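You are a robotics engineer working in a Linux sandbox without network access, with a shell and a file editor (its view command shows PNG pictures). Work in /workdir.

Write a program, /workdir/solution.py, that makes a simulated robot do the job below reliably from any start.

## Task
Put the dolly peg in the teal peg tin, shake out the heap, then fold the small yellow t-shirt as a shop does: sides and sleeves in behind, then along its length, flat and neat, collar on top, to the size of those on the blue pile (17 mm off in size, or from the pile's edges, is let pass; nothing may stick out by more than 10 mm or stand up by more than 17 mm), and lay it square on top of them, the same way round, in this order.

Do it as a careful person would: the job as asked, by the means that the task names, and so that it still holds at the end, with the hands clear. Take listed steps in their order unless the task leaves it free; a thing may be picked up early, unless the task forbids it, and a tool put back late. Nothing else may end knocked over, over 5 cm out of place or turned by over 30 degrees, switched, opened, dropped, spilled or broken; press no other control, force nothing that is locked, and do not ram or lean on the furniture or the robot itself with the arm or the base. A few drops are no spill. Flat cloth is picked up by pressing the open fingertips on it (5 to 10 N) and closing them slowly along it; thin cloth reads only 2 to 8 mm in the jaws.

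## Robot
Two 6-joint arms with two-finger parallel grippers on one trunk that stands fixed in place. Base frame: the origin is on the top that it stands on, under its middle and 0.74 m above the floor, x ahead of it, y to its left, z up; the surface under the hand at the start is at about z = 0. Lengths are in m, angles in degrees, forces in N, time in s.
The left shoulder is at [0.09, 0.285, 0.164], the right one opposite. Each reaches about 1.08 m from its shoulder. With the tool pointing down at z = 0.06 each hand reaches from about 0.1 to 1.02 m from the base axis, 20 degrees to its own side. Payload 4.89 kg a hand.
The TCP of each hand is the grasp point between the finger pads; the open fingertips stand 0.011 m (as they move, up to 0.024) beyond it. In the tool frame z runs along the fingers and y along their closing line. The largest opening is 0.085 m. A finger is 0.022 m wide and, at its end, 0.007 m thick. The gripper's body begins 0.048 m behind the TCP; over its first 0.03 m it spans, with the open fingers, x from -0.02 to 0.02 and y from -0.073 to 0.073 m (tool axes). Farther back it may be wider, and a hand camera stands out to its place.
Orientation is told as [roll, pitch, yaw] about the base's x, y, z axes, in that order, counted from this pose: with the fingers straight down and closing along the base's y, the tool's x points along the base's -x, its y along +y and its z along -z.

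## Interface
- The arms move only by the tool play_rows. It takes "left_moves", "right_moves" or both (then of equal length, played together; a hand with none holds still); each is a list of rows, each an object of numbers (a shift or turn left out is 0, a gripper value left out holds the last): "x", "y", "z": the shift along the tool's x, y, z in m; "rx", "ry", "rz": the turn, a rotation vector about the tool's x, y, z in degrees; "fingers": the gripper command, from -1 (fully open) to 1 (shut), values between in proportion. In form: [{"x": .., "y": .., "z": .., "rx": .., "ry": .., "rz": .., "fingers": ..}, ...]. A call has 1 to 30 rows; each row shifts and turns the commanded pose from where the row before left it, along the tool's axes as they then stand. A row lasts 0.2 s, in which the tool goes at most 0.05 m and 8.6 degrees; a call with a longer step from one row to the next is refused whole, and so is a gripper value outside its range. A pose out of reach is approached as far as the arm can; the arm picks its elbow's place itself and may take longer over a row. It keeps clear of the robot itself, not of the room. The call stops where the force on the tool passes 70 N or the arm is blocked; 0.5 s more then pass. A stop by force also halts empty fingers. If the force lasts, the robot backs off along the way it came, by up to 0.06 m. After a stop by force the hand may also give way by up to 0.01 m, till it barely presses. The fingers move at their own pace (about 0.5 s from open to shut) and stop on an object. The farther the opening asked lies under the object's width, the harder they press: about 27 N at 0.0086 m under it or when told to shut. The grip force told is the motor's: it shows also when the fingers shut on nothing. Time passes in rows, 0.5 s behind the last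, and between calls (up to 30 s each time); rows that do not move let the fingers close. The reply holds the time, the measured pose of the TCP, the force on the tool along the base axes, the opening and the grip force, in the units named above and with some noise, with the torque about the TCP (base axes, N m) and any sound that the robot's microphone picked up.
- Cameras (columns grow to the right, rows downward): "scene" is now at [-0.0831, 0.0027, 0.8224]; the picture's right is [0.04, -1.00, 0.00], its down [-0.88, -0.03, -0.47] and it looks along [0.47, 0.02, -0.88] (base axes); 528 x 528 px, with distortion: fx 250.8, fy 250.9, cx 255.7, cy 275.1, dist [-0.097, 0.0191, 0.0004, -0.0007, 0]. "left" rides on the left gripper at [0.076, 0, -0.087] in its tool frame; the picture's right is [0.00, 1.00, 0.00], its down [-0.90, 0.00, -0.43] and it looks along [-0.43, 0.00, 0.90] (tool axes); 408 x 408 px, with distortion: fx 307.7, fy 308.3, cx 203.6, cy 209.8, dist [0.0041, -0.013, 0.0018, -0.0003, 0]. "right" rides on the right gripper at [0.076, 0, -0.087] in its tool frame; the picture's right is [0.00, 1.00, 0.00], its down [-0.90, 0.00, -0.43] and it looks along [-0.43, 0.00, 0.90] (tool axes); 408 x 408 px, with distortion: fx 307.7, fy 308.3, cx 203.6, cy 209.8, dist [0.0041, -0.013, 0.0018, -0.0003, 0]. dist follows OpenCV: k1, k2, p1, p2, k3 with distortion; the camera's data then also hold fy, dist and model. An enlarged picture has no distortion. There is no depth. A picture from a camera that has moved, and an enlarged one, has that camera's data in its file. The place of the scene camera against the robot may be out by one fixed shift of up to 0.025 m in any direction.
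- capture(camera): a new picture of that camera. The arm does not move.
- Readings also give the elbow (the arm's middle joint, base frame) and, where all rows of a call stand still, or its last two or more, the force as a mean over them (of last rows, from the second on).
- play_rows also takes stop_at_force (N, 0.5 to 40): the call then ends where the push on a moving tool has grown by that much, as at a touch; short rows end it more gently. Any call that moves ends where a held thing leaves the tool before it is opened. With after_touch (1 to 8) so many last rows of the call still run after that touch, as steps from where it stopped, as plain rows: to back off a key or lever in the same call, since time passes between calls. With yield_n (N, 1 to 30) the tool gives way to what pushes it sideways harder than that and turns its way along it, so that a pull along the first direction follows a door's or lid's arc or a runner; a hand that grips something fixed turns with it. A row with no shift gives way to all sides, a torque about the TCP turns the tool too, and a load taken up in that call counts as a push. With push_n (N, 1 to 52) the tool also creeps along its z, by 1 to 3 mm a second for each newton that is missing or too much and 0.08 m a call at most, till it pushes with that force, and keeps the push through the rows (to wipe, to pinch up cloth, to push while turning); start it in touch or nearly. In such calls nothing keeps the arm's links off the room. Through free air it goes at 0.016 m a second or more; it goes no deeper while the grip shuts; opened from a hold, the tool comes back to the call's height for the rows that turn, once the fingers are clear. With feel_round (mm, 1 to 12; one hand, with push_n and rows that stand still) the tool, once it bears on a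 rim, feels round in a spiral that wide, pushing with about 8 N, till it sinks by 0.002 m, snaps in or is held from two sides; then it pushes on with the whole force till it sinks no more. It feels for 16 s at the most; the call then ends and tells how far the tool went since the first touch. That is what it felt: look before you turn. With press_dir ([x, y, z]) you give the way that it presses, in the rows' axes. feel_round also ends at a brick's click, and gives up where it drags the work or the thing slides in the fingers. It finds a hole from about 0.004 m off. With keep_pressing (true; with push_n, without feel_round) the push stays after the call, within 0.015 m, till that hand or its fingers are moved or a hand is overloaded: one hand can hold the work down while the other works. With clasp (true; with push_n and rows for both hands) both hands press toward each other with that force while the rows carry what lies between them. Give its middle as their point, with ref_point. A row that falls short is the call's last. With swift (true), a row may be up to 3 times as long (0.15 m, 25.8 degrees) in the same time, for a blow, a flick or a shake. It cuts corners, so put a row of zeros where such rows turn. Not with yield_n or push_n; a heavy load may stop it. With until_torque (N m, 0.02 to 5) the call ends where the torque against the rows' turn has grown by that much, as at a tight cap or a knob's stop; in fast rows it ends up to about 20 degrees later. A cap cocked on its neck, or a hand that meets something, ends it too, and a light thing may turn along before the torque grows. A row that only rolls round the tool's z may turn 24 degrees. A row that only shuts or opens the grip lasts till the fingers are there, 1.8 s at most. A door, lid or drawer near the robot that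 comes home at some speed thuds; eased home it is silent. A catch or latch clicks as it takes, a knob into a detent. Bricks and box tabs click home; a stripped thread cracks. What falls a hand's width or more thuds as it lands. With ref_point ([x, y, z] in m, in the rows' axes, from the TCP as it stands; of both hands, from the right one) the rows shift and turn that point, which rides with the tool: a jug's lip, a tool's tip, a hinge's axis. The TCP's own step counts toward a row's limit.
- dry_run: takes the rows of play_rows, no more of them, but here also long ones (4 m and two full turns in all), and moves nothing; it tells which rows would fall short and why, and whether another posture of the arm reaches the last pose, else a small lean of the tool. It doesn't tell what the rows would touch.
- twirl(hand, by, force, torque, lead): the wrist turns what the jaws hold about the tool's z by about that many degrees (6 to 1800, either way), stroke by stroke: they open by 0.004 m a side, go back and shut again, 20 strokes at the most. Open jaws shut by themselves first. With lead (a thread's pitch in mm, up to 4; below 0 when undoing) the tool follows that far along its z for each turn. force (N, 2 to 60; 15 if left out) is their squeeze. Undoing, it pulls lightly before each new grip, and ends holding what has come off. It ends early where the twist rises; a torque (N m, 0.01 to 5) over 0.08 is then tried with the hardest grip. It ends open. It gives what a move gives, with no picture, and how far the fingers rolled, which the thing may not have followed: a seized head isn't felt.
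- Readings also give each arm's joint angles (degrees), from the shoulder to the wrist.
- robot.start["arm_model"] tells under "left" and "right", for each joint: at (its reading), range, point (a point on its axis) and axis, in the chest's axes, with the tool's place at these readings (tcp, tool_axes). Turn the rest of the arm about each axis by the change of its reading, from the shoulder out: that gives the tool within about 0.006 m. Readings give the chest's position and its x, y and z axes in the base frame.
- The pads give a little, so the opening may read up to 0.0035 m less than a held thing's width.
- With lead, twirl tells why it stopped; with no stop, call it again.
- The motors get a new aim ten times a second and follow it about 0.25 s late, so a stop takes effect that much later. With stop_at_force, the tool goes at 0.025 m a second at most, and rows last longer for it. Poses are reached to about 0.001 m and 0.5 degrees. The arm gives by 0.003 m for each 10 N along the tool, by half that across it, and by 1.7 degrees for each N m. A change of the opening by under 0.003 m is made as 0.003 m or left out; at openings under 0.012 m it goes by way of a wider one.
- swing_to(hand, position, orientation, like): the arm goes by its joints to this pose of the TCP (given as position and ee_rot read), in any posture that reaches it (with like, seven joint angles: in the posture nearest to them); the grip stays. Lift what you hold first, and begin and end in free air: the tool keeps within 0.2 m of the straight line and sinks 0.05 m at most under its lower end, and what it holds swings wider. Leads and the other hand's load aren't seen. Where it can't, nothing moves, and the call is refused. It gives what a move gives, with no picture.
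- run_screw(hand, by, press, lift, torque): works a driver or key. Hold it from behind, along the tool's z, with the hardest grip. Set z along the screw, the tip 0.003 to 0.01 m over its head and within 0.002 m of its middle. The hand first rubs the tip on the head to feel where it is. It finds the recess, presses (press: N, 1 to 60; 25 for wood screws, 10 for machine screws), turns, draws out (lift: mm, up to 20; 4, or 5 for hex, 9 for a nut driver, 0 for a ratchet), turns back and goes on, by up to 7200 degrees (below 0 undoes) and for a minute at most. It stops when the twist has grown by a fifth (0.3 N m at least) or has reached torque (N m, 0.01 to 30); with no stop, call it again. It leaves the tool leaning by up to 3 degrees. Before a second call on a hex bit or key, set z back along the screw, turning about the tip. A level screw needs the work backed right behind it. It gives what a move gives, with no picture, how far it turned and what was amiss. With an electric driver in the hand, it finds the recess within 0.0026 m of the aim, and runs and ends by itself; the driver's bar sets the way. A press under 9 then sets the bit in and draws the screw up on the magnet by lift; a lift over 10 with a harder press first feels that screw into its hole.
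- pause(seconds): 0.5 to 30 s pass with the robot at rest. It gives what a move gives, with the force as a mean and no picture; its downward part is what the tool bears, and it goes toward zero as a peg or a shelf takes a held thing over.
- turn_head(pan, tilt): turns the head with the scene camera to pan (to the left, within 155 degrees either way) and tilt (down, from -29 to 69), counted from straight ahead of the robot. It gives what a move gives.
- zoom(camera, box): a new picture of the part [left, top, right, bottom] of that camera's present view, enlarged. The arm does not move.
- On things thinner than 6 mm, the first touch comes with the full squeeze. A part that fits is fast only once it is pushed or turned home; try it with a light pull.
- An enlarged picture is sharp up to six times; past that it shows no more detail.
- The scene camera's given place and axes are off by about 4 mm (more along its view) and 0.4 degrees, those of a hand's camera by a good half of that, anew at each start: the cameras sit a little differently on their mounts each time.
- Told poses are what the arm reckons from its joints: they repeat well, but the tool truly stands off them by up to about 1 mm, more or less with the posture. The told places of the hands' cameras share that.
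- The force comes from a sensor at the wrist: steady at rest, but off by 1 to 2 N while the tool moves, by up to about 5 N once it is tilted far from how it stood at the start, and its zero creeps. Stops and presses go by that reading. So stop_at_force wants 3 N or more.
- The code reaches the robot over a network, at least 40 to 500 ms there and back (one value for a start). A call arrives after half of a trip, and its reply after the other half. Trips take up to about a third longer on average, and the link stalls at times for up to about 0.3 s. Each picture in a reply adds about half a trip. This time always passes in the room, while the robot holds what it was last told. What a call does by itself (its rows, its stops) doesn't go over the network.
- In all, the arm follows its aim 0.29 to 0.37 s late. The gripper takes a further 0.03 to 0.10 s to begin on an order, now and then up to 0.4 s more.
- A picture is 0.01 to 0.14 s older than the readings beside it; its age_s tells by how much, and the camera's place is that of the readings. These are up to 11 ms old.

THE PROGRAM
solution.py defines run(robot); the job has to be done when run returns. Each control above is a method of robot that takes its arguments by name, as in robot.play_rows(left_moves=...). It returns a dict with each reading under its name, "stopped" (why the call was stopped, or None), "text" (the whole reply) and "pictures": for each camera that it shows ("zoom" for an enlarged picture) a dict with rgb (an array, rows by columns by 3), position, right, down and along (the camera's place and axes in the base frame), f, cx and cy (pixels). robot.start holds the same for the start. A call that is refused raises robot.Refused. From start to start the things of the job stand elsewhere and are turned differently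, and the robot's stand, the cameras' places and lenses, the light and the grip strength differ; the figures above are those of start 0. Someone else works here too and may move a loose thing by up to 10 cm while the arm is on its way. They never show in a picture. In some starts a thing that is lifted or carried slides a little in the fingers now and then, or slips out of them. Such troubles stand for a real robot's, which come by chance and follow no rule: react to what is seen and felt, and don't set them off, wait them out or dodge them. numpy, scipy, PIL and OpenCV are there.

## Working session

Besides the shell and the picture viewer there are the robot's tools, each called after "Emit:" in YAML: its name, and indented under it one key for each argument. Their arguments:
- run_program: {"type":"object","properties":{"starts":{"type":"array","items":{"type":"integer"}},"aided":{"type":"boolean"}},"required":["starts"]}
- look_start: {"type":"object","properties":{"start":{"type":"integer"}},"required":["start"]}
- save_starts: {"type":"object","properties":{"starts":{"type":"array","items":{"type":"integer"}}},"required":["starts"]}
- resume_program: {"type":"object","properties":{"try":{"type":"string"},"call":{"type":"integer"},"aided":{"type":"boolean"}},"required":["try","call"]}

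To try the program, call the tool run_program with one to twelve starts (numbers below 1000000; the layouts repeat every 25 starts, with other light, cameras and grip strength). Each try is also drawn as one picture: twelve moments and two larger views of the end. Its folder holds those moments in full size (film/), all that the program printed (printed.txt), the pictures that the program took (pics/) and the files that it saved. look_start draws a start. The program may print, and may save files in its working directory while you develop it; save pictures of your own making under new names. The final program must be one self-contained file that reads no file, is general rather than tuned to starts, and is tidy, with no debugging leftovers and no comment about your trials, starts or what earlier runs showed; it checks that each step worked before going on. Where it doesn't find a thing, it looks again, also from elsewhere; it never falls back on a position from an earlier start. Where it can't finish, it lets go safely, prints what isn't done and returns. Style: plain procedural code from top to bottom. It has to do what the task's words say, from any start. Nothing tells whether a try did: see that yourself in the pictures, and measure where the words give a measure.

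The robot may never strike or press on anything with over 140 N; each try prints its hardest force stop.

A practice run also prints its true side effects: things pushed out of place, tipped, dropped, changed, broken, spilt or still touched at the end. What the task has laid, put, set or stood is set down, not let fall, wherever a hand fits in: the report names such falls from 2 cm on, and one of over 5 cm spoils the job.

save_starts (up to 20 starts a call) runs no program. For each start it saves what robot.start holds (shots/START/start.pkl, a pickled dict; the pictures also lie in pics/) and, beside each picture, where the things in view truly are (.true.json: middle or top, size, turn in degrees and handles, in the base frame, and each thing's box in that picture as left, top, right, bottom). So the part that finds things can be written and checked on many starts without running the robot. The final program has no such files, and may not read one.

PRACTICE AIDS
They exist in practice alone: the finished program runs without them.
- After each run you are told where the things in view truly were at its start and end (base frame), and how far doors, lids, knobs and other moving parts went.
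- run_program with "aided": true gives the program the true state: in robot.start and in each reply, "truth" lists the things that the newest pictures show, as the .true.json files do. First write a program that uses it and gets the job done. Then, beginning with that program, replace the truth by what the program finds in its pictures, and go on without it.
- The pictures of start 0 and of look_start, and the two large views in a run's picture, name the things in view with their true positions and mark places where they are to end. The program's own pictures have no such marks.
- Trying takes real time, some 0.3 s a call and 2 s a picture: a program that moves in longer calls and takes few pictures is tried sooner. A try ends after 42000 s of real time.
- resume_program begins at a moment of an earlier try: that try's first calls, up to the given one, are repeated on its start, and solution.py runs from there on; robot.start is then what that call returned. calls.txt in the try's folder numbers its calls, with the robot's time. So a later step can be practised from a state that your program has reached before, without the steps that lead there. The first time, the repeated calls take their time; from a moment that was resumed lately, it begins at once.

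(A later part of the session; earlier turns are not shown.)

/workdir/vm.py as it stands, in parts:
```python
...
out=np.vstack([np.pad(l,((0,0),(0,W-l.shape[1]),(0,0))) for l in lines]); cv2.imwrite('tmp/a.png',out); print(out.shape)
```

View /workdir/tmp/a.png

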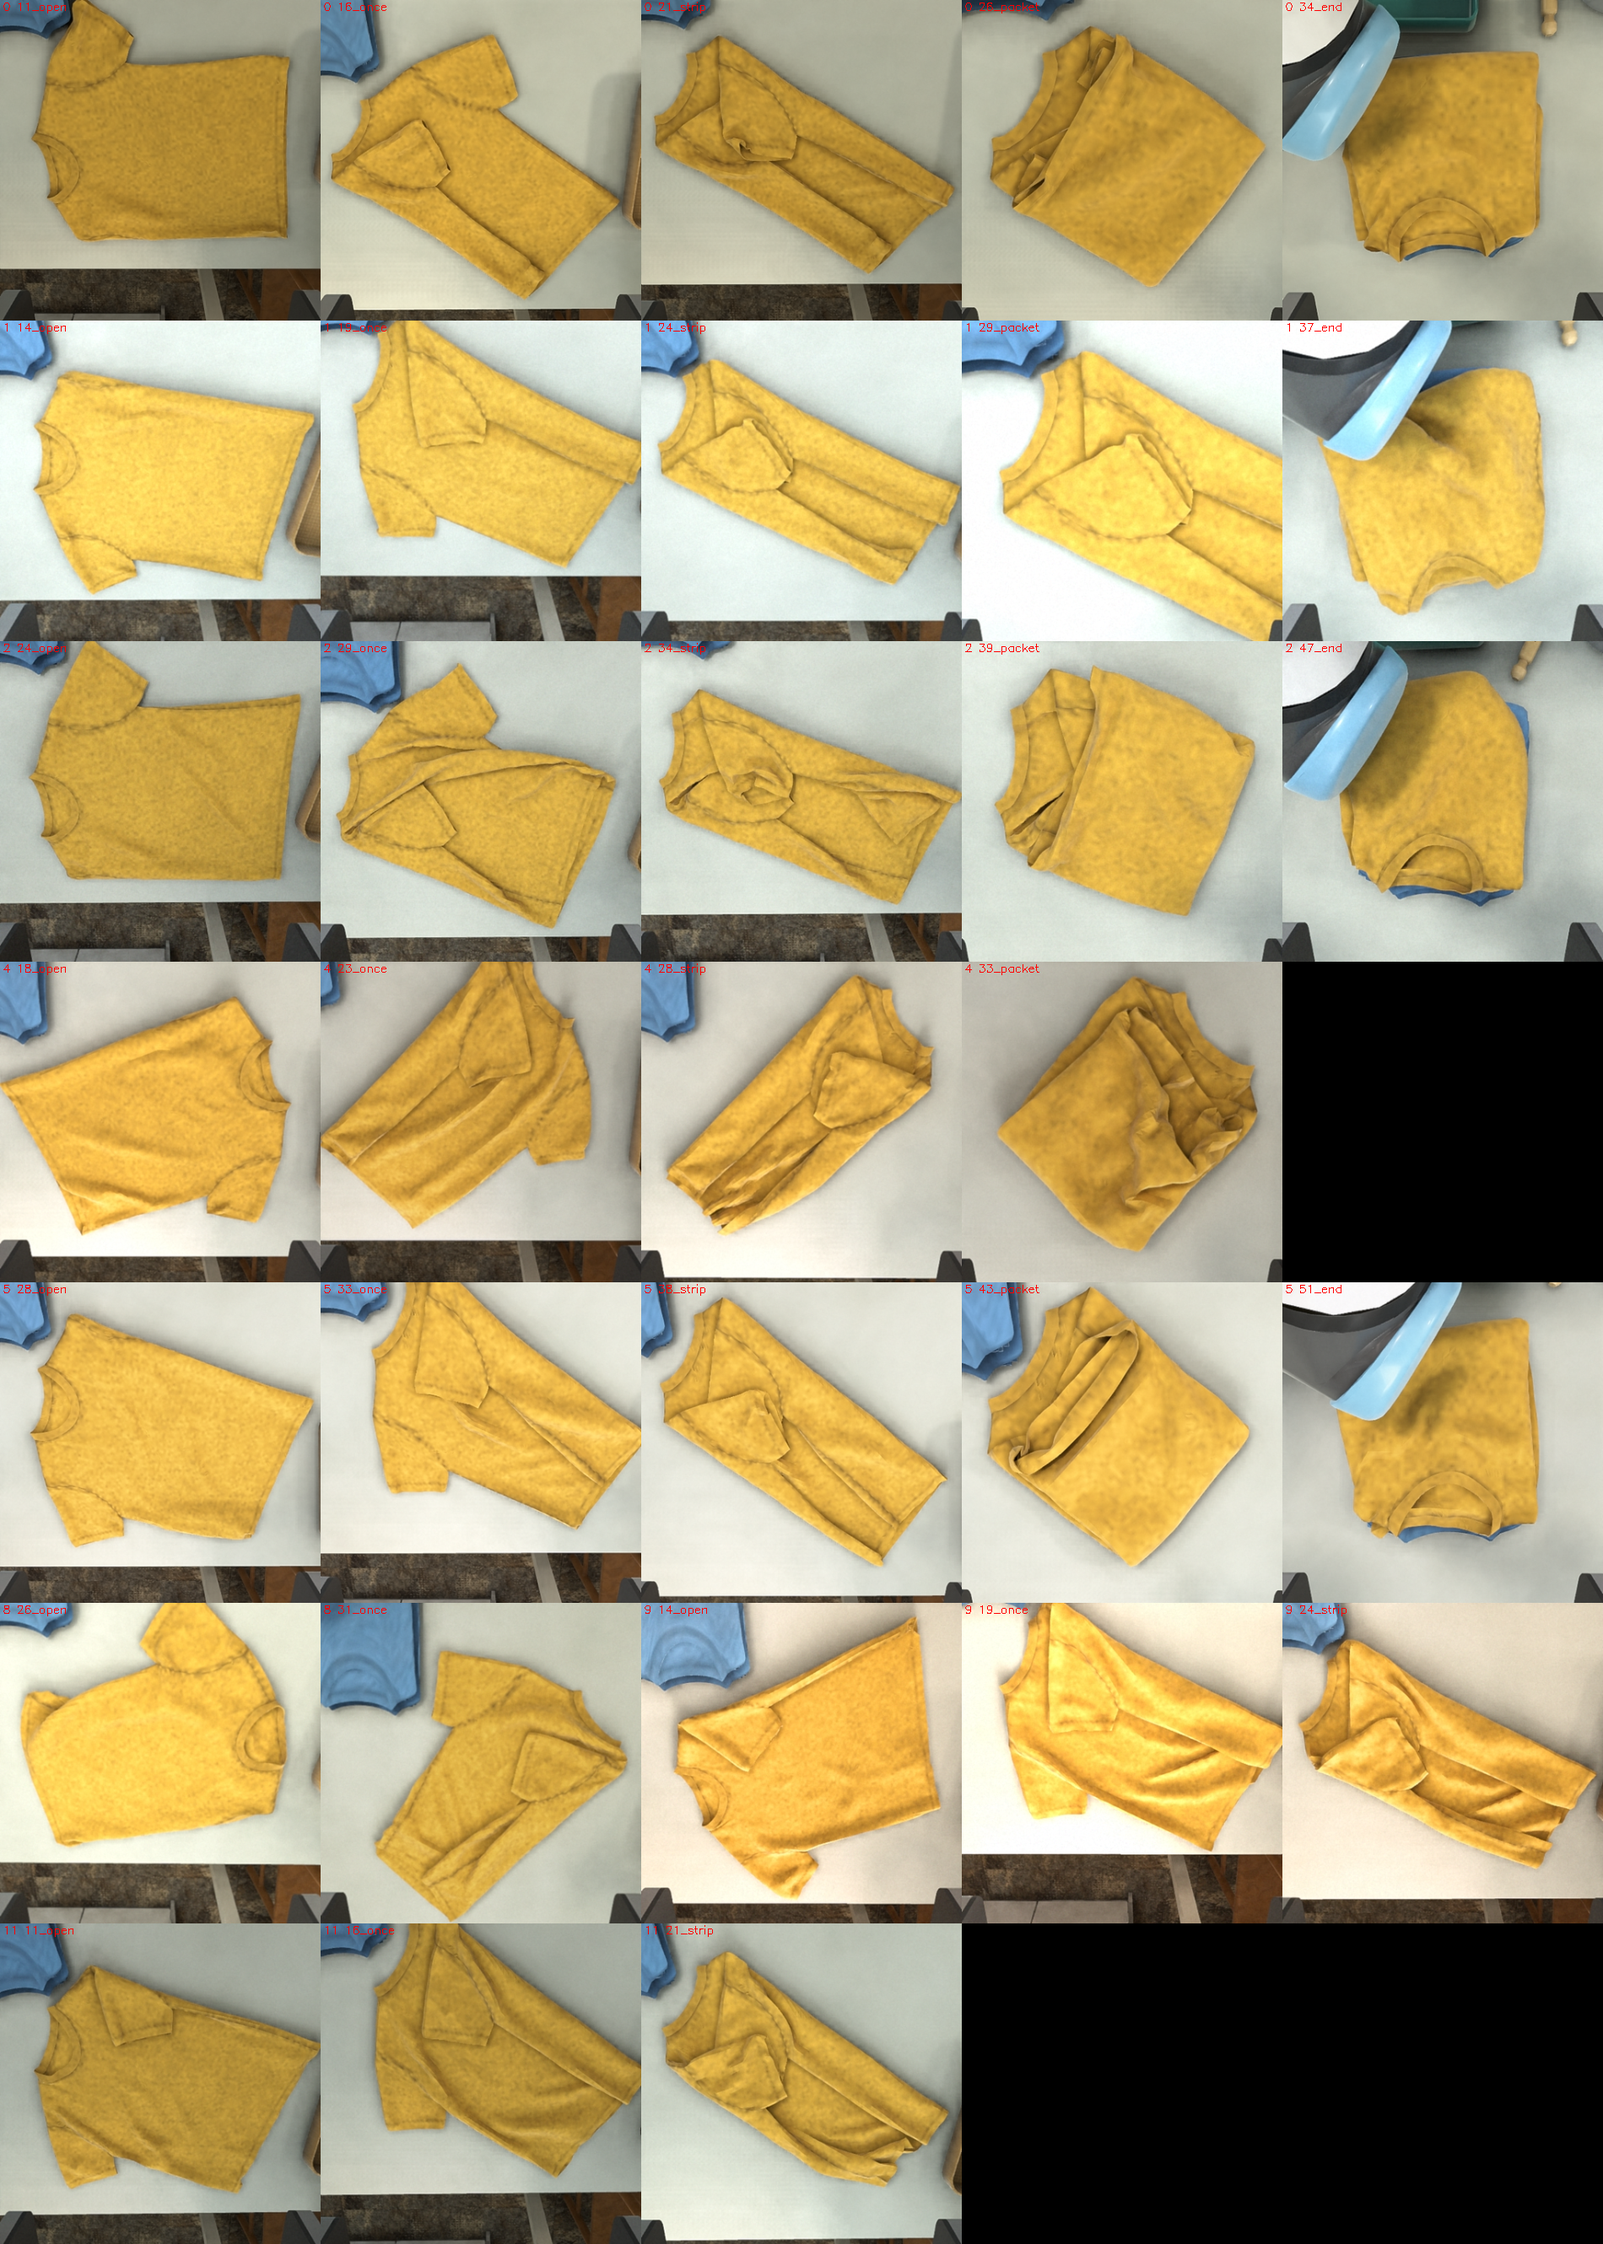

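```bash
cd /workdir && for k in 0 1 2 4 5 9 11; do echo "#### $k"; grep -E "^(PROFILE|spots|across|\{)" runs/021_start$k/log.txt | cut -c1-230; done; python3 vm.py 021 's.*(top|down|carry|touch)|z.*(packet|end)' 0.8 0 5; ls runs/021_start0 runs/021_start0/film
```

```text
#### 0
{'push': 7, 'w': 0.03, 'gap2': -0.003, 'tilt': 0, 'hem_v': 0.028, 'touch': 0.008, 'pitch': 40, 'w3': 0.032, 'gap3': 0.005, 'w4': 0.046, 'gap4': 0.006}
PROFILE open [0.532, -0.173, 274.389] lo [-132. -143. -143. -146. -150. -151. -153. -155. -157. -160.] hi [139. 200. 247. 222. 154. 151. 151. 151. 152. 151.] v 2.0 440.0
PROFILE once [0.387, -0.147, 234.972] lo [-99. -93. -90. -88. -86. -88. -90. -93. -96. -97.] hi [141. 197. 233. 213. 150. 149. 150. 151. 152. 152.] v -3.0 442.0
spots [[0.233, 0.115], [0.152, 0.425]] goals [[-0.04, 0.115], [0.024, 0.425]]
PROFILE strip [0.398, -0.154, 237.507] lo [ -96.  -93.  -92.  -90.  -90.  -91.  -93.  -95.  -98. -101.] hi [93. 93. 91. 90. 94. 95. 95. 96. 97. 97.] v -5.0 449.0
spots [[-0.081, 0.423], [0.077, 0.448]] goals [[-0.079, 0.028], [0.078, 0.028]]
PROFILE packet [0.396, -0.157, 236.193] lo [ -98. -101. -101. -100.  -99.   nan   nan   nan   nan   nan] hi [ 95. 100. 103. 104. 102.  nan  nan  nan  nan  nan] v -6.0 234.0
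across [-0.086  0.082] level 0.052 length 0.232
PROFILE end [0.325, -0.182, 3.0] lo [ -97.  -99. -100. -103. -100.   nan   nan   nan   nan   nan] hi [ 98.  99. 104.  87.  57.  nan  nan  nan  nan  nan] v 11.0 220.0
#### 1
{'push': 7, 'w': 0.036, 'gap2': -0.003, 'tilt': 0, 'hem_v': 0.028, 'touch': 0.008, 'pitch': 25, 'w3': 0.04, 'gap3': -0.004, 'w4': 0.04, 'gap4': -0.004}
PROFILE open [0.455, -0.168, 259.182] lo [-127. -198. -242. -216. -190. -150. -149. -149. -151. -153.] hi [141. 145. 145. 144. 145. 147. 148. 149. 151. 152.] v -4.0 439.0
PROFILE once [0.387, -0.173, 243.787] lo [-149. -203. -230. -212. -154. -153. -151. -150. -149. -148.] hi [102.  96.  92.  90.  91.  91.  92.  94.  96.  99.] v -3.0 450.0
spots [[-0.236, 0.106], [-0.147, 0.42]] goals [[0.048, 0.106], [-0.028, 0.42]]
PROFILE strip [0.385, -0.166, 243.495] lo [-90. -91. -93. -93. -93. -94. -93. -87. -93. -94.] hi [96. 93. 91. 88. 89. 89. 90. 92. 94. 98.] v -6.0 445.0
spots [[-0.074, 0.429], [0.077, 0.438]] goals [[-0.074, 0.028], [0.077, 0.028]]
PROFILE packet [0.38, -0.166, 241.941] lo [-93. -92. -93. -92. -91. -91. -92. -90.  nan  nan] hi [95. 92. 91. 91. 93. 94. 60. -2. nan nan] v -2.0 350.0
across [-0.074  0.075] level 0.056 length 0.316
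PROFILE end [0.338, -0.209, 7.0] lo [ -98. -101. -103. -104.  -99.   nan   nan   nan   nan   nan] hi [110. 111. 112. 119.  21.  nan  nan  nan  nan  nan] v -23.0 219.0
#### 2
{'push': 10, 'w': 0.03, 'gap2': -0.003, 'tilt': 0, 'hem_v': 0.028, 'touch': 0.008, 'pitch': 40, 'w3': 0.032, 'gap3': 0.005, 'w4': 0.058, 'gap4': 0.006}
PROFILE open [0.537, -0.184, 272.028] lo [-139. -141. -142. -145. -148. -149. -151. -154. -156. -156.] hi [139. 197. 241. 217. 187. 149. 150. 153. 154. 156.] v -3.0 435.0
PROFILE once [0.445, -0.217, 246.837] lo [ -91.  -93.  -94.  -94.  -93.  -95.  -97. -101. -100. -105.] hi [146. 190. 235. 215. 156. 162. 174. 183. 185. 185.] v -0.0 439.0
spots [[0.237, 0.114], [0.186, 0.391]] goals [[-0.049, 0.114], [-0.027, 0.391]]
PROFILE strip [0.451, -0.218, 247.804] lo [ -91.  -93.  -95.  -95.  -97.  -98. -101. -101. -103. -106.] hi [ 96.  95.  93.  93.  95.  98. 100. 100. 104. 106.] v -2.0 434.0
spots [[-0.086, 0.434], [0.086, 0.427]] goals [[-0.085, 0.028], [0.087, 0.028]]
PROFILE packet [0.455, -0.227, 251.684] lo [ -97. -101. -105. -108. -107.  -15.   nan   nan   nan   nan] hi [ 97. 112. 110. 108.  97.   4.  nan  nan  nan  nan] v -7.0 237.0
across [-0.082  0.086] level 0.068 length 0.233
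PROFILE end [0.323, -0.205, -5.0] lo [-93. -89. -86. -82. -68. -31.  nan  nan  nan  nan] hi [ 92. 104. 106.  77.  56.  12.  nan  nan  nan  nan] v 15.0 243.0
#### 4
{'push': 7, 'w': 0.03, 'gap2': 0.004, 'tilt': 0, 'hem_v': 0.028, 'touch': 0.008, 'pitch': 40, 'w3': 0.032, 'gap3': 0.005, 'w4': 0.04, 'gap4': -0.004}
PROFILE open [0.386, 0.224, 111.695] lo [-139. -139. -142. -143. -146. -148. -149. -150. -152. -157.] hi [143. 203. 240. 215. 155. 152. 149. 145. 143. 143.] v -1.0 440.0
PROFILE once [0.308, 0.154, 133.367] lo [-93. -91. -91. -91. -91. -91. -93. -94. -95. -97.] hi [148. 205. 236. 210. 152. 149. 148. 146. 141. 133.] v -2.0 438.0
spots [[0.236, 0.121], [0.13, 0.422]] goals [[-0.046, 0.121], [0.045, 0.422]]
PROFILE strip [0.308, 0.15, 133.431] lo [-96. -93. -95. -94. -93. -93. -94. -93. -92. -92.] hi [97. 97. 92. 93. 94. 96. 94. 86. 74. 62.] v -3.0 436.0
spots [[-0.072, 0.428], [0.042, 0.436]] goals [[-0.056, 0.028], [0.058, 0.028]]
PROFILE packet [0.296, 0.158, 137.055] lo [-98. -98. -98. -96. -94.  14.  nan  nan  nan  nan] hi [ 96.  98.  95.  98. 102.  49.  nan  nan  nan  nan] v -5.0 238.0
across [-0.081  0.079] level 0.059 length 0.232
#### 5
{'push': 7, 'w': 0.036, 'gap2': 0.004, 'tilt': 0, 'hem_v': 0.028, 'touch': 0.008, 'pitch': 25, 'w3': 0.04, 'gap3': -0.004, 'w4': 0.058, 'gap4': 0.006}
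PROFILE open [0.421, -0.171, 251.73] lo [-136. -190. -240. -215. -191. -149. -150. -145. -140. -132.] hi [148. 145. 145. 146. 146. 146. 146. 146. 147. 149.] v -7.0 436.0
PROFILE once [0.342, -0.132, 235.665] lo [-141. -188. -232. -211. -186. -136. -130. -123. -117. -112.] hi [93. 95. 91. 89. 88. 89. 91. 90. 91. 93.] v -8.0 443.0
spots [[-0.233, 0.129], [-0.11, 0.426]] goals [[0.044, 0.129], [-0.075, 0.426]]
PROFILE strip [0.336, -0.127, 233.431] lo [-96. -95. -96. -97. -96. -96. -97. -96. -96. -94.] hi [99. 97. 95. 94. 95. 95. 97. 95. 95. 96.] v -10.0 448.0
spots [[-0.074, 0.442], [0.076, 0.428]] goals [[-0.074, 0.028], [0.076, 0.028]]
PROFILE packet [0.32, -0.138, 230.868] lo [-97. -98. -99. -98. -96.  nan  nan  nan  nan  nan] hi [99. 99. 95. 97. 97. nan nan nan nan nan] v -5.0 233.0
across [-0.08   0.081] level 0.066 length 0.231
PROFILE end [0.339, -0.225, 2.0] lo [-99. -99. -99. -94. -88.  nan  nan  nan  nan  nan] hi [ 95.  98. 104.  49.  19.  nan  nan  nan  nan  nan] v 15.0 233.0
#### 9
{'push': 7, 'w': 0.036, 'gap2': 0.004, 'tilt': 6, 'hem_v': 0.028, 'touch': 0.008, 'pitch': 25, 'w3': 0.032, 'gap3': 0.005, 'w4': 0.046, 'gap4': 0.006}
PROFILE open [0.515, -0.205, 286.094] lo [-133. -207. -247. -222. -152. -151. -150. -150. -149. -145.] hi [124. 126. 125. 129. 132. 135. 141. 148. 153. 158.] v -2.0 439.0
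PROFILE once [0.393, -0.142, 243.39] lo [-135. -192. -232. -206. -147. -149. -149. -149. -148. -150.] hi [97. 93. 86. 84. 86. 87. 88. 91. 92. 94.] v -3.0 439.0
spots [[-0.232, 0.122], [-0.15, 0.423]] goals [[0.035, 0.122], [-0.031, 0.423]]
PROFILE strip [0.391, -0.139, 242.179] lo [-96. -93. -92. -93. -94. -99. -99. -98. -94. -89.] hi [99. 97. 91. 89. 91. 91. 93. 95. 96. 99.] v -3.0 439.0
spots [[-0.069, 0.439], [0.079, 0.427]] goals [[-0.072, 0.028], [0.076, 0.028]]
#### 11
{'push': 10, 'w': 0.036, 'gap2': 0.004, 'tilt': 6, 'hem_v': 0.028, 'touch': 0.008, 'pitch': 25, 'w3': 0.032, 'gap3': 0.005, 'w4': 0.058, 'gap4': 0.006}
PROFILE open [0.397, -0.16, 248.825] lo [-130. -201. -248. -218. -151. -153. -152. -150. -151. -147.] hi [129. 136. 137. 138. 141. 144. 148. 153. 156. 158.] v 2.0 442.0
PROFILE once [0.335, -0.104, 235.613] lo [-129. -189. -235. -210. -183. -150. -150. -150. -147. -146.] hi [87. 91. 89. 88. 88. 89. 91. 91. 91. 93.] v -1.0 438.0
spots [[-0.235, 0.125], [-0.146, 0.409]] goals [[0.041, 0.125], [-0.035, 0.409]]
PROFILE strip [0.335, -0.102, 234.622] lo [ -89.  -96.  -96.  -96.  -97.  -98.  -99. -100.  -87.  -69.] hi [96. 94. 94. 93. 94. 96. 96. 96. 97. 99.] v -0.0 434.0
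spots [[-0.049, 0.424], [0.079, 0.431]] goals [[-0.064, 0.028], [0.065, 0.028]]
(1600, 1920, 3)
runs/021_start0:
calls.txt
d02_fit.pkl
d05_fit.pkl
d09_fit.pkl
d12_open.pkl
d17_once.pkl
d22_strip.pkl
d27_packet.pkl
d29_pile.pkl
d35_end.pkl
film
film.png
log.txt
pics
printed.txt
s06_hang.png
s07_down.png
s13_hang.png
s14_down.png
s18_top.png
s19_down.png
s23_top.png
s24_down.png
s30_carry.png
s31_touch.png
s32_down.png
solution.py
v01_fit.png
v03_trail.png
v04_fit.png
v08_fit.png
v10_open.png
v15_once.png
v20_strip.png
v25_packet.png
v33_end.png
z11_open.png
z16_once.png
z21_strip.png
z26_packet.png
z28_pile.png
z34_end.png

runs/021_start0/film:
00_0s.png
01_15s.png
02_28s.png
03_51s.png
04_65s.png
05_81s.png
06_94s.png
07_108s.png
08_124s.png
09_155s.png
10_183s.png
11_199s.png
```

View /workdir/runs/021_start0/film.png

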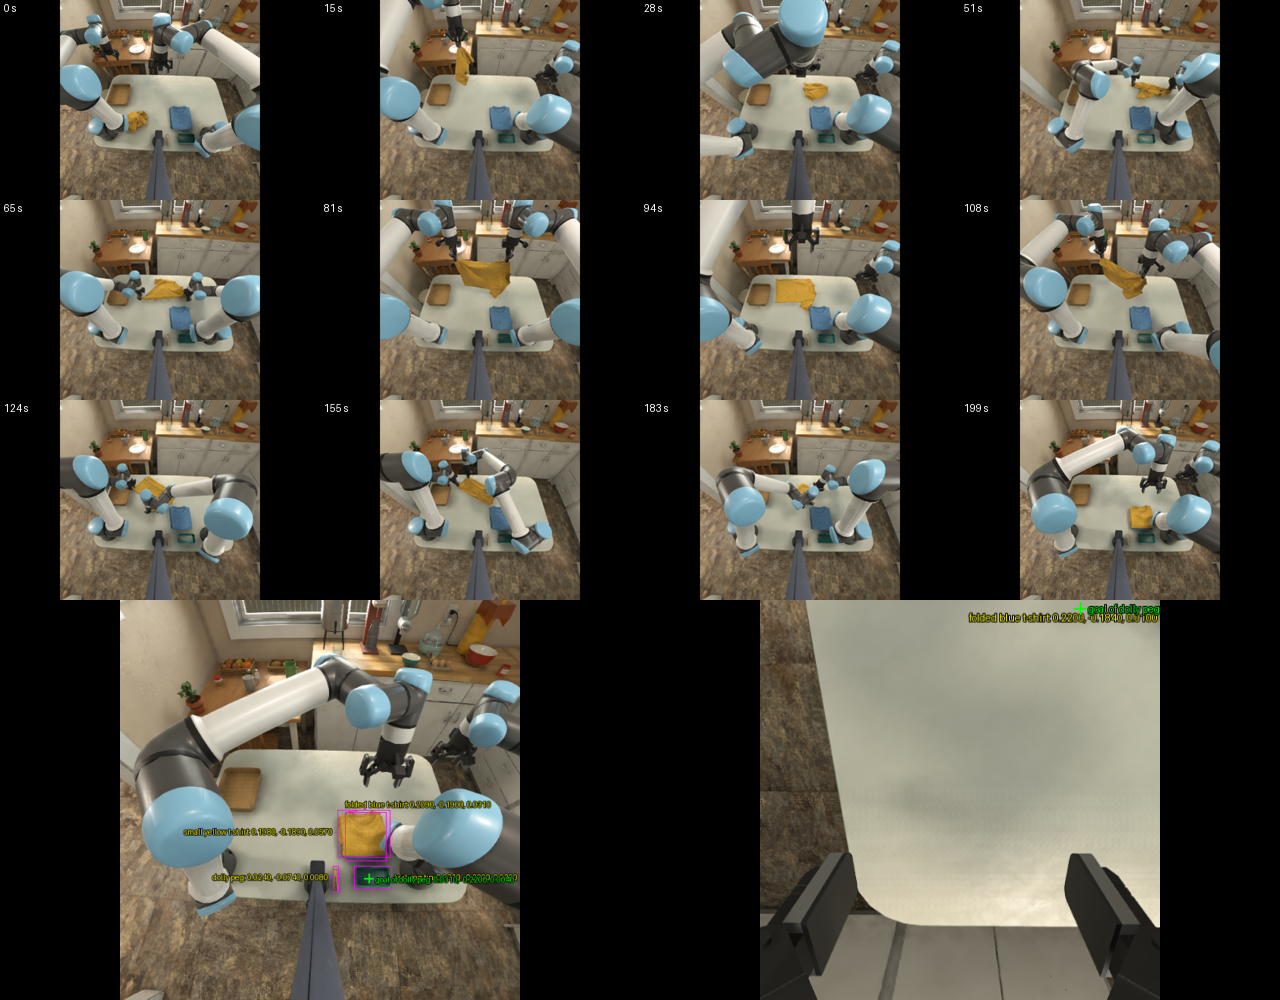

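View /workdir/tmp/a.png

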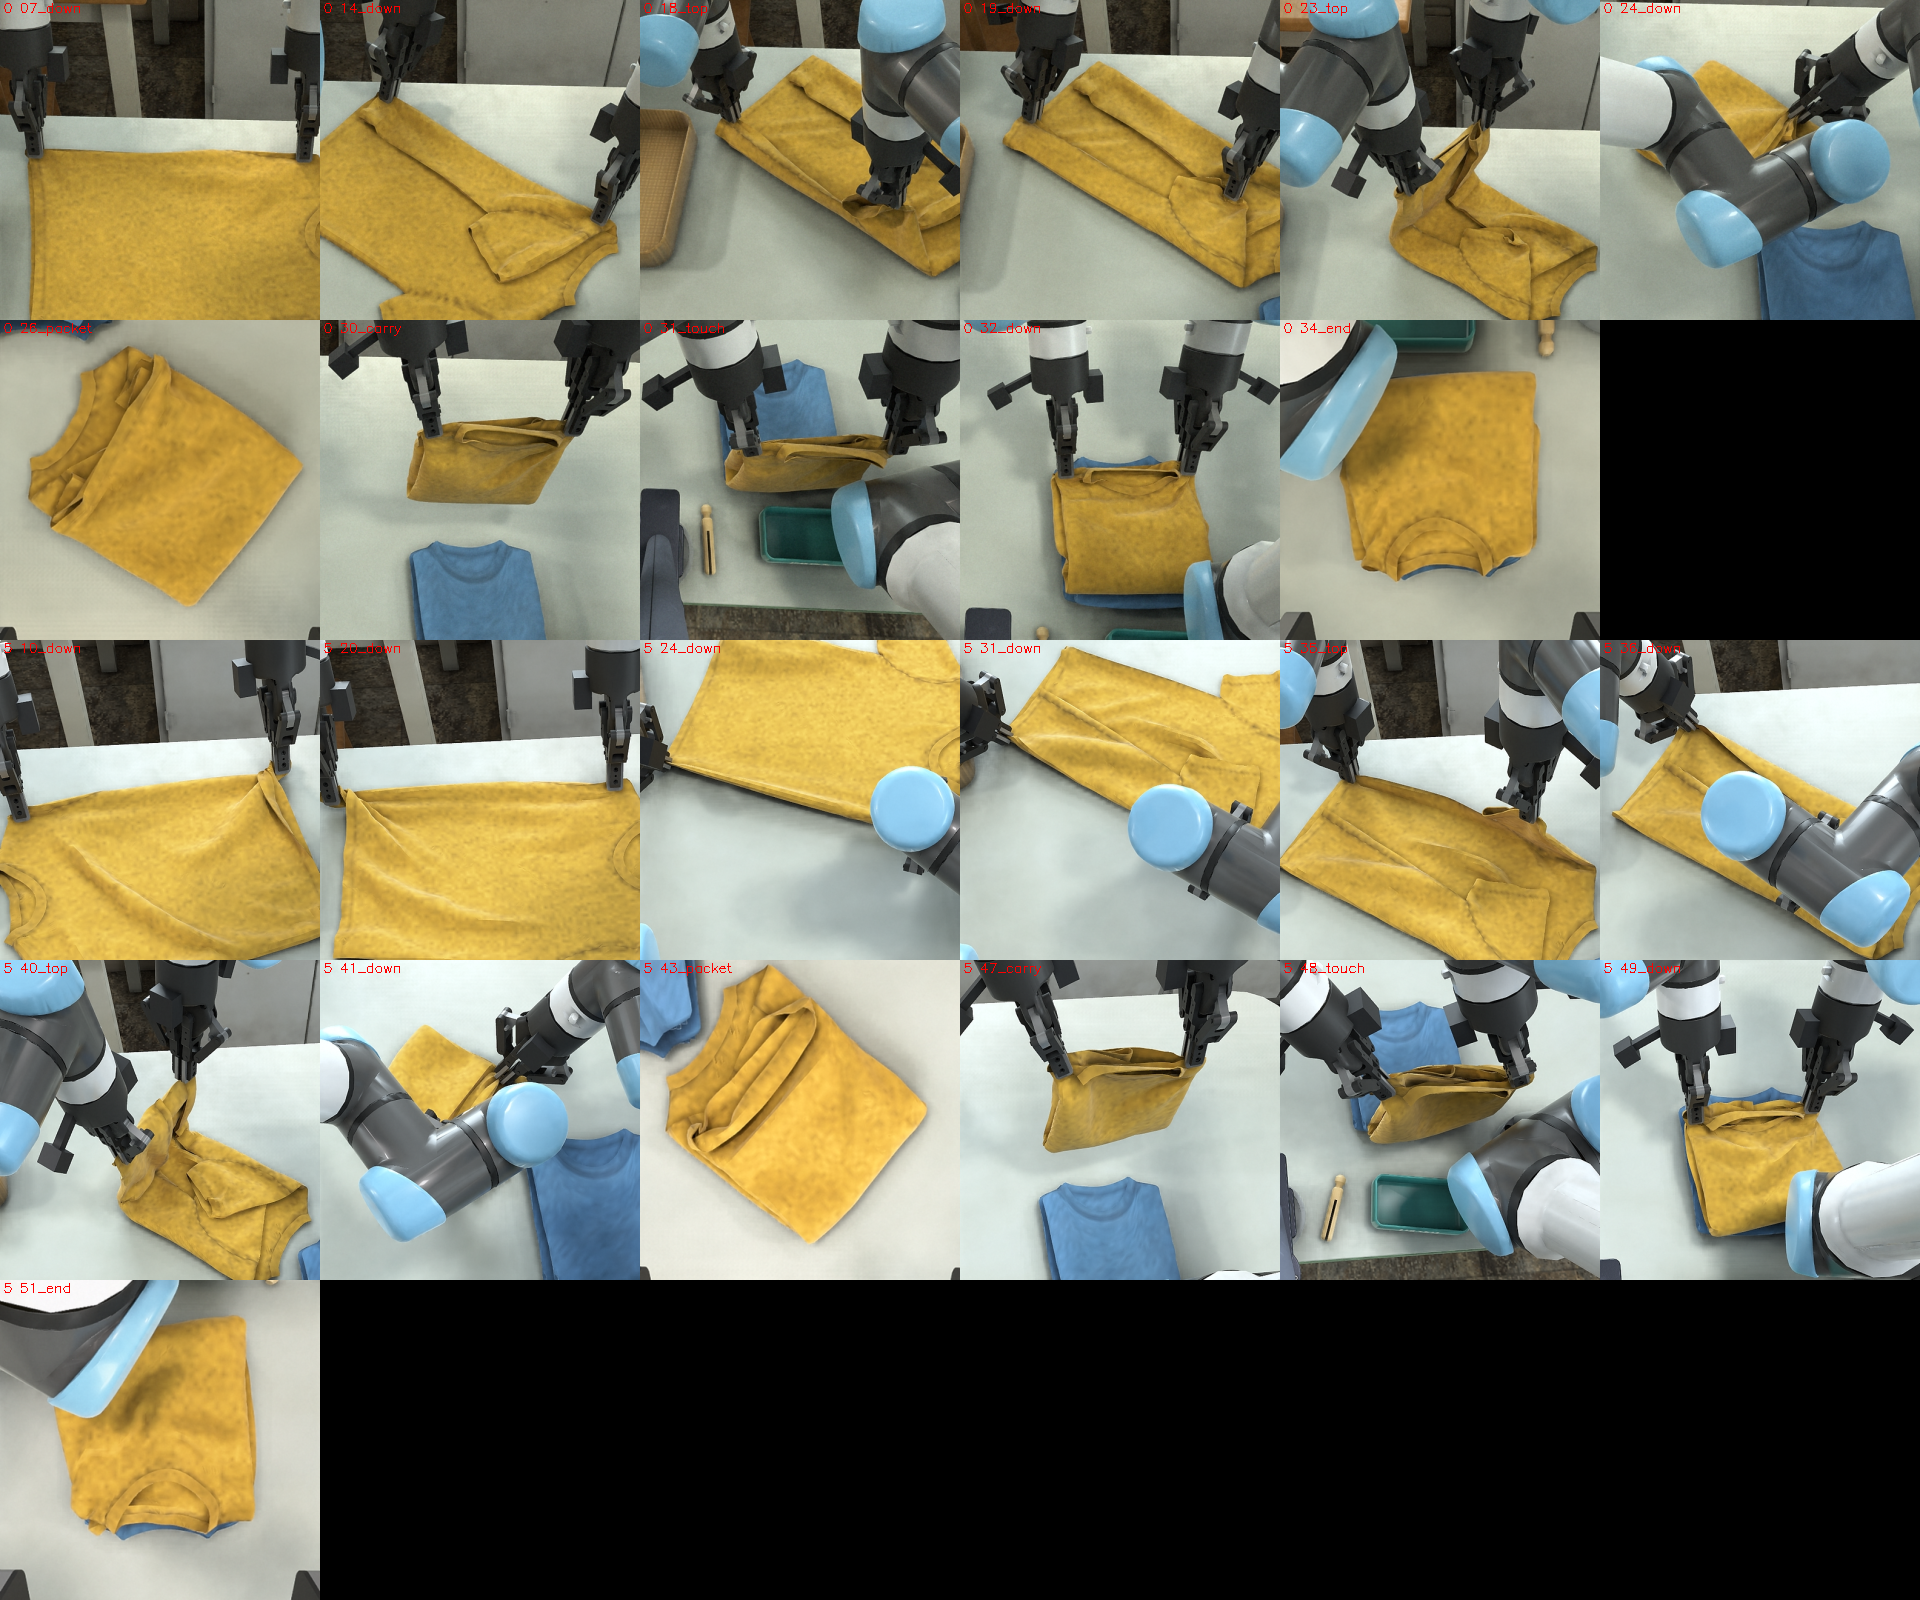

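```bash
cd /workdir && sed -n '/== second/,$p' runs/021_start0/log.txt | cut -c1-420; echo; for k in 1 2 5; do grep TRUTH runs/021_start$k/log.txt | tail -1 | cut -c1-500; done
```

```text
== second
spots [[0.233, 0.115], [0.152, 0.425]] goals [[-0.04, 0.115], [0.024, 0.425]]
   dry: every row is in reach
  t=123.9 l [0.5162, 0.2815, 0.0328] [6, 0, -125] w=0.0265 F=[-2.4, -1.0, 9.7] r [0.2709, 0.0732, 0.0309] [-6, 0, 55] w=0.0265 F=[-0.4, -0.1, 0.1] 
  t=131.2 l [0.529, 0.2725, 0.027] [6, 0, -125] w=0.0023 F=[-0.7, 0.7, 7.0] r [0.2853, 0.0657, 0.0259] [-6, 0, 55] w=0.0023 F=[-1.5, 1.7, 6.4] 
  t=133.1 l [0.5579, 0.251, 0.0522] [0, 0, -125] w=0.0020 F=[-0.1, 0.7, 0.4] r [0.3746, 0.0021, 0.1141] [0, 0, 55] w=0.0023 F=[-0.7, -0.1, 0.0] 
  t=135.1 l [0.5958, 0.2258, 0.0343] [-25, 0, -125] w=0.0020 F=[-0.5, 0.2, 1.4] r [0.4708, -0.064, 0.0346] [25, 0, 55] w=0.0023 F=[0.2, -0.3, 2.1] 
  t=137.9 l [0.6171, 0.21, 0.0884] [0, 0, -125] w=0.0300 F=[-0.2, 0.2, 0.3] r [0.4922, -0.0795, 0.0887] [0, 0, 55] w=0.0304 F=[-0.1, 0.0, -0.2] 
  t=142.2 l [0.4313, 0.0289, 0.5124] [0, 1, 0] w=0.0846 F=[-0.1, 0.1, -0.2] r [0.4211, -0.4801, 0.2723] [0, 0, 0] w=0.0850 F=[0.2, 0.1, 0.0] 
   TRUTH {'centre': [0.507, 0.018, 0.007], 'corners': [[0.334, -0.084, 0.008], [0.483, -0.194, 0.003], [0.704, 0.142, 0.012], [0.549, 0.267, 0.01]], 'top_z': 0.027, 'own_corners': [[0.58, 0.253, 0.014], [0.647, 0.177, 0.015], [0.409, -0.052, 0.015], [0.469, -0.074, 0.024]], 'lies_open': 0.55, 'neck': [0.407, -0.148, 0.002]}
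SEEN strip score 0.88 off [-0.013  0.   ] 2.5
KEEP 20 strip
PROFILE strip [0.398, -0.154, 237.507] lo [ -96.  -93.  -92.  -90.  -90.  -91.  -93.  -95.  -98. -101.] hi [93. 93. 91. 90. 94. 95. 95. 96. 97. 97.] v -5.0 449.0
== hem
spots [[-0.081, 0.423], [0.077, 0.448]] goals [[-0.079, 0.028], [0.078, 0.028]]
   dry: every row is in reach
  t=147.7 l [0.5664, 0.2603, 0.033] [-9, -10, -32] w=0.0320 F=[-0.4, -0.7, 0.3] r [0.6919, 0.1511, 0.0329] [9, -10, 147] w=0.0324 F=[-0.2, -0.4, 0.6] 
  t=155.0 l [0.5595, 0.2443, 0.028] [-9, -10, -32] w=0.0031 F=[0.4, 0.8, 6.8] r [0.6824, 0.1366, 0.0274] [9, -10, 147] w=0.0035 F=[0.1, -0.1, 7.1] 
  t=157.5 l [0.4565, 0.0898, 0.1816] [0, -10, -33] w=0.0031 F=[-0.4, -0.1, -0.3] r [0.5898, -0.0098, 0.1716] [0, -10, 148] w=0.0035 F=[0.2, -0.1, 0.4] 
  t=160.1 l [0.3518, -0.0712, 0.0407] [26, -9, -35] w=0.0031 F=[-0.9, 2.2, -0.3] r [0.4928, -0.1607, 0.0405] [-25, -10, 150] w=0.0035 F=[0.5, 1.0, 0.3] 
  t=162.7 l [0.3394, -0.0944, 0.094] [0, -10, -33] w=0.0300 F=[-0.7, -0.9, -0.6] r [0.4793, -0.1834, 0.0936] [0, -10, 148] w=0.0296 F=[0.1, -0.2, 0.2] 
  t=167.6 l [0.4683, -0.058, 0.343] [0, 8, 0] w=0.0850 F=[-0.6, -0.3, 0.4] r [0.421, -0.4802, 0.2729] [0, 0, 0] w=0.0850 F=[0.1, 0.3, 0.0] 
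   TRUTH {'centre': [0.465, -0.051, 0.012], 'corners': [[0.33, -0.088, 0.006], [0.478, -0.199, 0.001], [0.595, -0.02, 0.013], [0.44, 0.084, 0.025]], 'top_z': 0.039, 'own_corners': [[0.361, -0.09, 0.014], [0.448, -0.149, 0.012], [0.404, -0.057, 0.013], [0.466, -0.08, 0.023]], 'lies_open': 0.3, 'neck': [0.403, -0.152, 0.002]}
SEEN packet score 0.82 off [ 0.    -0.003] -1.3
KEEP 25 packet
PROFILE packet [0.396, -0.157, 236.193] lo [ -98. -101. -101. -100.  -99.   nan   nan   nan   nan   nan] hi [ 95. 100. 103. 104. 102.  nan  nan  nan  nan  nan] v -6.0 234.0
  t=169.9 l [0.2902, -0.2096, 0.3968] [0, 15, 0] w=0.0850 F=[-0.1, 0.2, 0.3] r [0.4198, -0.4803, 0.2728] [0, 0, 0] w=0.0850 F=[0.2, 0.3, -0.1] 
   TRUTH {'centre': [0.465, -0.051, 0.012], 'corners': [[0.33, -0.088, 0.006], [0.478, -0.199, 0.001], [0.595, -0.02, 0.013], [0.44, 0.084, 0.025]], 'top_z': 0.039, 'own_corners': [[0.361, -0.09, 0.014], [0.448, -0.149, 0.012], [0.404, -0.057, 0.013], [0.466, -0.08, 0.023]], 'lies_open': 0.3, 'neck': [0.403, -0.152, 0.002]}
== pile [ 0.32534308 -0.18200753  3.        ]
across [-0.086  0.082] level 0.052 length 0.232
   dry: right hand would fall short: row 10, 11, 12 (row 10: the arm would meet the robot's body; short by 0.02 m and 0.0 degrees; another posture of the arm reaches the last pose)
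   dry: every row is in reach
splay 10 12
  t=175.2 l [0.3391, -0.0881, 0.036] [11, -10, -35] w=0.0460 F=[1.4, 1.3, 3.0] r [0.4839, -0.1853, 0.035] [-11, -10, 147] w=0.0464 F=[0.3, 0.0, 1.0] 
  t=182.5 l [0.3548, -0.0696, 0.0313] [11, -10, -35] w=0.0082 F=[-2.4, 0.8, 7.0] r [0.4976, -0.1634, 0.0296] [-11, -10, 147] w=0.0086 F=[-0.4, -0.8, 7.2] 
  t=186.6 l [0.357, -0.0901, 0.2775] [-16, -16, -85] w=0.0062 F=[-0.1, -1.1, 0.0] r [0.3656, -0.2656, 0.2763] [15, -4, 93] w=0.0070 F=[0.3, 0.4, 1.0] 
  t=190.1 l [0.1071, -0.1017, 0.2415] [-22, -17, -84] w=0.0062 F=[-0.6, -2.8, 0.0] r [0.1157, -0.2754, 0.239] [21, 6, 94] w=0.0070 F=[-0.1, 0.5, 1.8] 
  t=192.7 l [0.2858, -0.099, 0.0797] [-40, -5, -85] w=0.0062 F=[-1.4, -0.9, 1.3] r [0.2957, -0.2693, 0.0806] [40, -5, 91] w=0.0070 F=[-0.6, -0.2, 3.0] 
  t=195.6 l [0.3079, -0.0966, 0.1371] [0, -6, -87] w=0.0304 F=[-1.0, -0.5, 0.0] r [0.3167, -0.269, 0.1373] [0, -6, 93] w=0.0300 F=[0.0, -0.1, -0.2] 
  t=199.1 l [0.2618, -0.1882, 0.3365] [0, 15, 0] w=0.0850 F=[0.0, -0.4, -0.5] r [0.4203, -0.4801, 0.2731] [0, 0, 0] w=0.0850 F=[-0.2, 0.1, -0.2] 
   TRUTH {'centre': [0.198, -0.189, 0.057], 'corners': [[0.106, -0.098, 0.061], [0.119, -0.29, 0.049], [0.294, -0.282, 0.05], [0.28, -0.086, 0.044]], 'top_z': 0.086, 'own_corners': [[0.285, -0.117, 0.05], [0.288, -0.216, 0.053], [0.217, -0.135, 0.054], [0.207, -0.206, 0.046]], 'lies_open': 0.27, 'neck': [0.299, -0.191, 0.045]}
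KEEP 33 end
PROFILE end [0.325, -0.182, 3.0] lo [ -97.  -99. -100. -103. -100.   nan   nan   nan   nan   nan] hi [ 98.  99. 104.  87.  57.  nan  nan  nan  nan  nan] v 11.0 220.0
1798430943.0855143

   TRUTH {'centre': [0.234, -0.233, 0.05], 'corners': [[0.118, -0.133, 0.039], [0.166, -0.351, 0.047], [0.365, -0.295, 0.032], [0.325, -0.12, 0.035]], 'top_z': 0.083, 'own_corners': [[0.289, -0.194, 0.051], [0.331, -0.307, 0.051], [0.286, -0.236, 0.046], [0.182, -0.182, 0.061]], 'lies_open': 0.33, 'neck': [0.345, -0.21, 0.022]}
   TRUTH {'centre': [0.184, -0.205, 0.063], 'corners': [[0.108, -0.143, 0.066], [0.101, -0.281, 0.059], [0.275, -0.293, 0.053], [0.3, -0.112, 0.06]], 'top_z': 0.097, 'own_corners': [[0.181, -0.231, 0.055], [0.267, -0.255, 0.044], [0.17, -0.251, 0.068], [0.213, -0.136, 0.048]], 'lies_open': 0.26, 'neck': [0.301, -0.208, 0.047]}
   TRUTH {'centre': [0.211, -0.233, 0.055], 'corners': [[0.106, -0.154, 0.054], [0.134, -0.338, 0.063], [0.317, -0.307, 0.057], [0.306, -0.134, 0.059]], 'top_z': 0.079, 'own_corners': [[0.299, -0.215, 0.057], [0.314, -0.287, 0.057], [0.213, -0.216, 0.054], [0.269, -0.267, 0.059]], 'lies_open': 0.27, 'neck': [0.311, -0.228, 0.058]}
```

```bash
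cd /workdir
python3 vm.py 021 'v.*(fit|trail)' 0.5; python3 - <<'E'
import re
for k in range(12):
    L=open(f'/workdir/runs/021_start{k}/log.txt').read().split('\n')
    print('###',k,L[1][:22])
    cur=None;out=[]
    for l in L:
        if l.startswith('=='):
            if cur: print('  ',cur,' '.join(out))
            cur=l[:12];out=[]
        elif l.startswith('  t=') and cur and not cur.startswith('== spread'):
            w=re.findall(r'w=([\d.]+)',l)
            if len(w)==2 and max(map(float,w))<0.015: out.append('%.1f/%.1f'%(float(w[0])*1000,float(w[1])*1000))
        elif 'TRUTH' in l and cur:
            m=re.search(r"'top_z': ([\d.]+).*'lies_open': ([\d.]+)",l)
            if m and not any(o.startswith('top') for o in out): out.append('top %s open %s'%m.groups())
    print('  ',cur,' '.join(out))
E
```

```text
(3200, 1840, 3)
### 0 {'push': 7, 'w': 0.03,
   == spread [  top 0.071 open 0.38
   == open -1 2.7/2.7 2.7/2.7 2.7/2.7 2.7/2.7 top 0.023 open 0.87
   == first 1 3.1/3.9 2.7/3.5 2.7/3.5 top 0.022 open 0.74
   == second 2.3/2.3 2.0/2.3 2.0/2.3 top 0.027 open 0.55
   == hem 3.1/3.5 3.1/3.5 3.1/3.5 top 0.039 open 0.3
   == pile [ 0. 8.2/8.6 6.2/7.0 6.2/7.0 6.2/7.0 top 0.086 open 0.27
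### 1 {'push': 7, 'w': 0.036
   == spread [  top 0.071 open 0.34
   == open -1 3.6/4.7 3.6/4.4 3.6/4.4 3.6/4.4 top 0.019 open 0.86
   == open 1 7.2/2.5 3.6/2.5 3.2/2.5 3.2/2.1 top 0.023 open 0.88
   == first -1 4.0/4.0 4.0/3.6 4.0/3.6 top 0.022 open 0.76
   == second 2.5/2.9 2.5/2.9 2.5/2.9 top 0.03 open 0.54
   == hem top 0.025 open 0.55
   == pile [ 0. 1.5/5.1 1.5/4.4 1.5/4.4 1.5/4.4 top 0.083 open 0.33
### 2 {'push': 10, 'w': 0.03
   == spread [  top 0.079 open 0.36
   == spread [0 top 0.065 open 0.34
   == spread [  top 0.066 open 0.25
   == spread [  top 0.067 open 0.54
   == open -1 2.3/5.5 2.3/2.3 2.3/2.3 2.3/2.3 top 0.024 open 0.87
   == open -1 6.9/2.3 3.2/2.3 3.2/2.3 3.2/2.3 top 0.018 open 0.89
   == first 1 8.7/6.0 2.3/2.3 2.3/2.3 top 0.033 open 0.77
   == second 3.2/2.3 2.1/2.1 2.1/2.1 top 0.044 open 0.57
   == hem 3.7/2.3 3.2/2.3 3.2/2.3 top 0.055 open 0.32
   == pile [ 0. 7.6/7.1 6.0/6.4 6.0/6.4 6.0/6.4 top 0.097 open 0.26
### 3 {'push': 10, 'w': 0.03
   == spread [  top 0.08 open 0.37
   == spread [  top 0.064 open 0.34
   == spread [  top 0.064 open 0.3
   == spread [  top 0.07 open 0.35
### 4 {'push': 7, 'w': 0.03,
   == spread [  top 0.076 open 0.28
   == spread [0 top 0.06 open 0.41
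   == open 1 2.0/2.9 2.0/2.9 2.0/2.9 2.0/2.9 top 0.021 open 0.87
   == open -1 2.9/2.9 2.9/2.9 2.9/2.9 2.9/2.9 top 0.02 open 0.88
   == first 1 2.0/2.9 2.0/2.9 2.0/2.9 top 0.023 open 0.73
   == second 2.3/2.3 2.3/2.3 2.3/2.3 top 0.031 open 0.52
   == hem 2.3/7.2 2.3/4.4 2.3/4.4 top 0.059 open 0.3
   == pile [ 0. 
### 5 {'push': 7, 'w': 0.036
   == spread [  top 0.073 open 0.3
   == spread [0 top 0.058 open 0.39
   == open 1 3.3/3.3 3.3/3.3 3.3/3.3 2.6/3.3 top 0.031 open 0.84
   == spread [0 top 0.066 open 0.39
   == spread [0 top 0.07 open 0.36
   == open -1 3.3/3.3 3.3/3.3 3.3/3.3 2.6/3.3 top 0.031 open 0.83
   == open 1 2.6/3.3 2.6/3.3 2.6/3.3 2.6/2.6 top 0.02 open 0.85
   == first -1 2.6/3.6 2.6/3.6 2.6/3.6 top 0.03 open 0.7
   == second 2.3/2.0 2.3/2.0 2.3/2.0 top 0.025 open 0.56
   == hem 6.3/4.0 5.9/4.0 5.9/4.0 top 0.037 open 0.29
   == pile [ 0. 7.3/6.3 6.3/5.9 5.9/5.9 5.9/5.9 top 0.079 open 0.27
### 6 {'push': 10, 'w': 0.03
   == spread [  top 0.085 open 0.33
   == spread [  top 0.06 open 0.33
   == spread [  top 0.059 open 0.33
   == spread [0 top 0.061 open 0.45
### 7 {'push': 10, 'w': 0.03
   == spread [  top 0.072 open 0.42
   == spread [  top 0.064 open 0.31
   == spread [  top 0.066 open 0.29
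   == spread [  top 0.065 open 0.21
### 8 {'push': 7, 'w': 0.03,
   == spread [  top 0.068 open 0.42
   == spread [  top 0.064 open 0.37
   == open 1 4.0/8.4 3.5/4.8 3.5/4.8 3.5/4.4 top 0.027 open 0.81
   == open 1 2.9/3.3 2.4/3.3 2.4/3.3 2.4/3.3 top 0.02 open 0.84
   == open -1 3.3/3.5 3.3/3.5 3.3/3.5 3.3/3.3 top 0.023 open 0.83
   == open 1 2.4/2.4 2.4/2.4 2.4/2.4 2.0/2.4 top 0.032 open 0.83
   == first -1 3.3/6.8 3.3/3.3 3.3/3.3 top 0.028 open 0.71
   == second 0.0/2.0
### 9 {'push': 7, 'w': 0.036
   == spread [  top 0.08 open 0.29
   == spread [  top 0.074 open 0.42
   == open -1 3.2/3.2 3.2/3.2 3.2/3.2 3.2/3.2 top 0.018 open 0.84
   == first -1 2.8/3.2 2.4/3.2 2.4/3.2 top 0.023 open 0.71
   == second 2.4/2.1 2.1/2.1 2.1/2.1 top 0.032 open 0.54
   == hem 
### 10 {'push': 10, 'w': 0.03
   == spread [  top 0.082 open 0.4
   == spread [  top 0.062 open 0.3
   == spread [  top 0.066 open 0.32
   == spread [  top 0.062 open 0.48
   == open 1 2.3/3.7 2.3/3.7 2.3/3.7 2.3/3.7 top 0.023 open 0.86
### 11 {'push': 10, 'w': 0.03
   == spread [  top 0.066 open 0.36
   == open -1 2.7/3.6 2.7/3.6 2.7/3.6 2.7/3.3 top 0.021 open 0.87
   == first -1 3.9/3.6 3.9/3.6 3.6/3.6 top 0.024 open 0.72
   == second 2.4/2.4 2.4/2.4 2.4/2.4 top 0.038 open 0.53
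   == hem 
```

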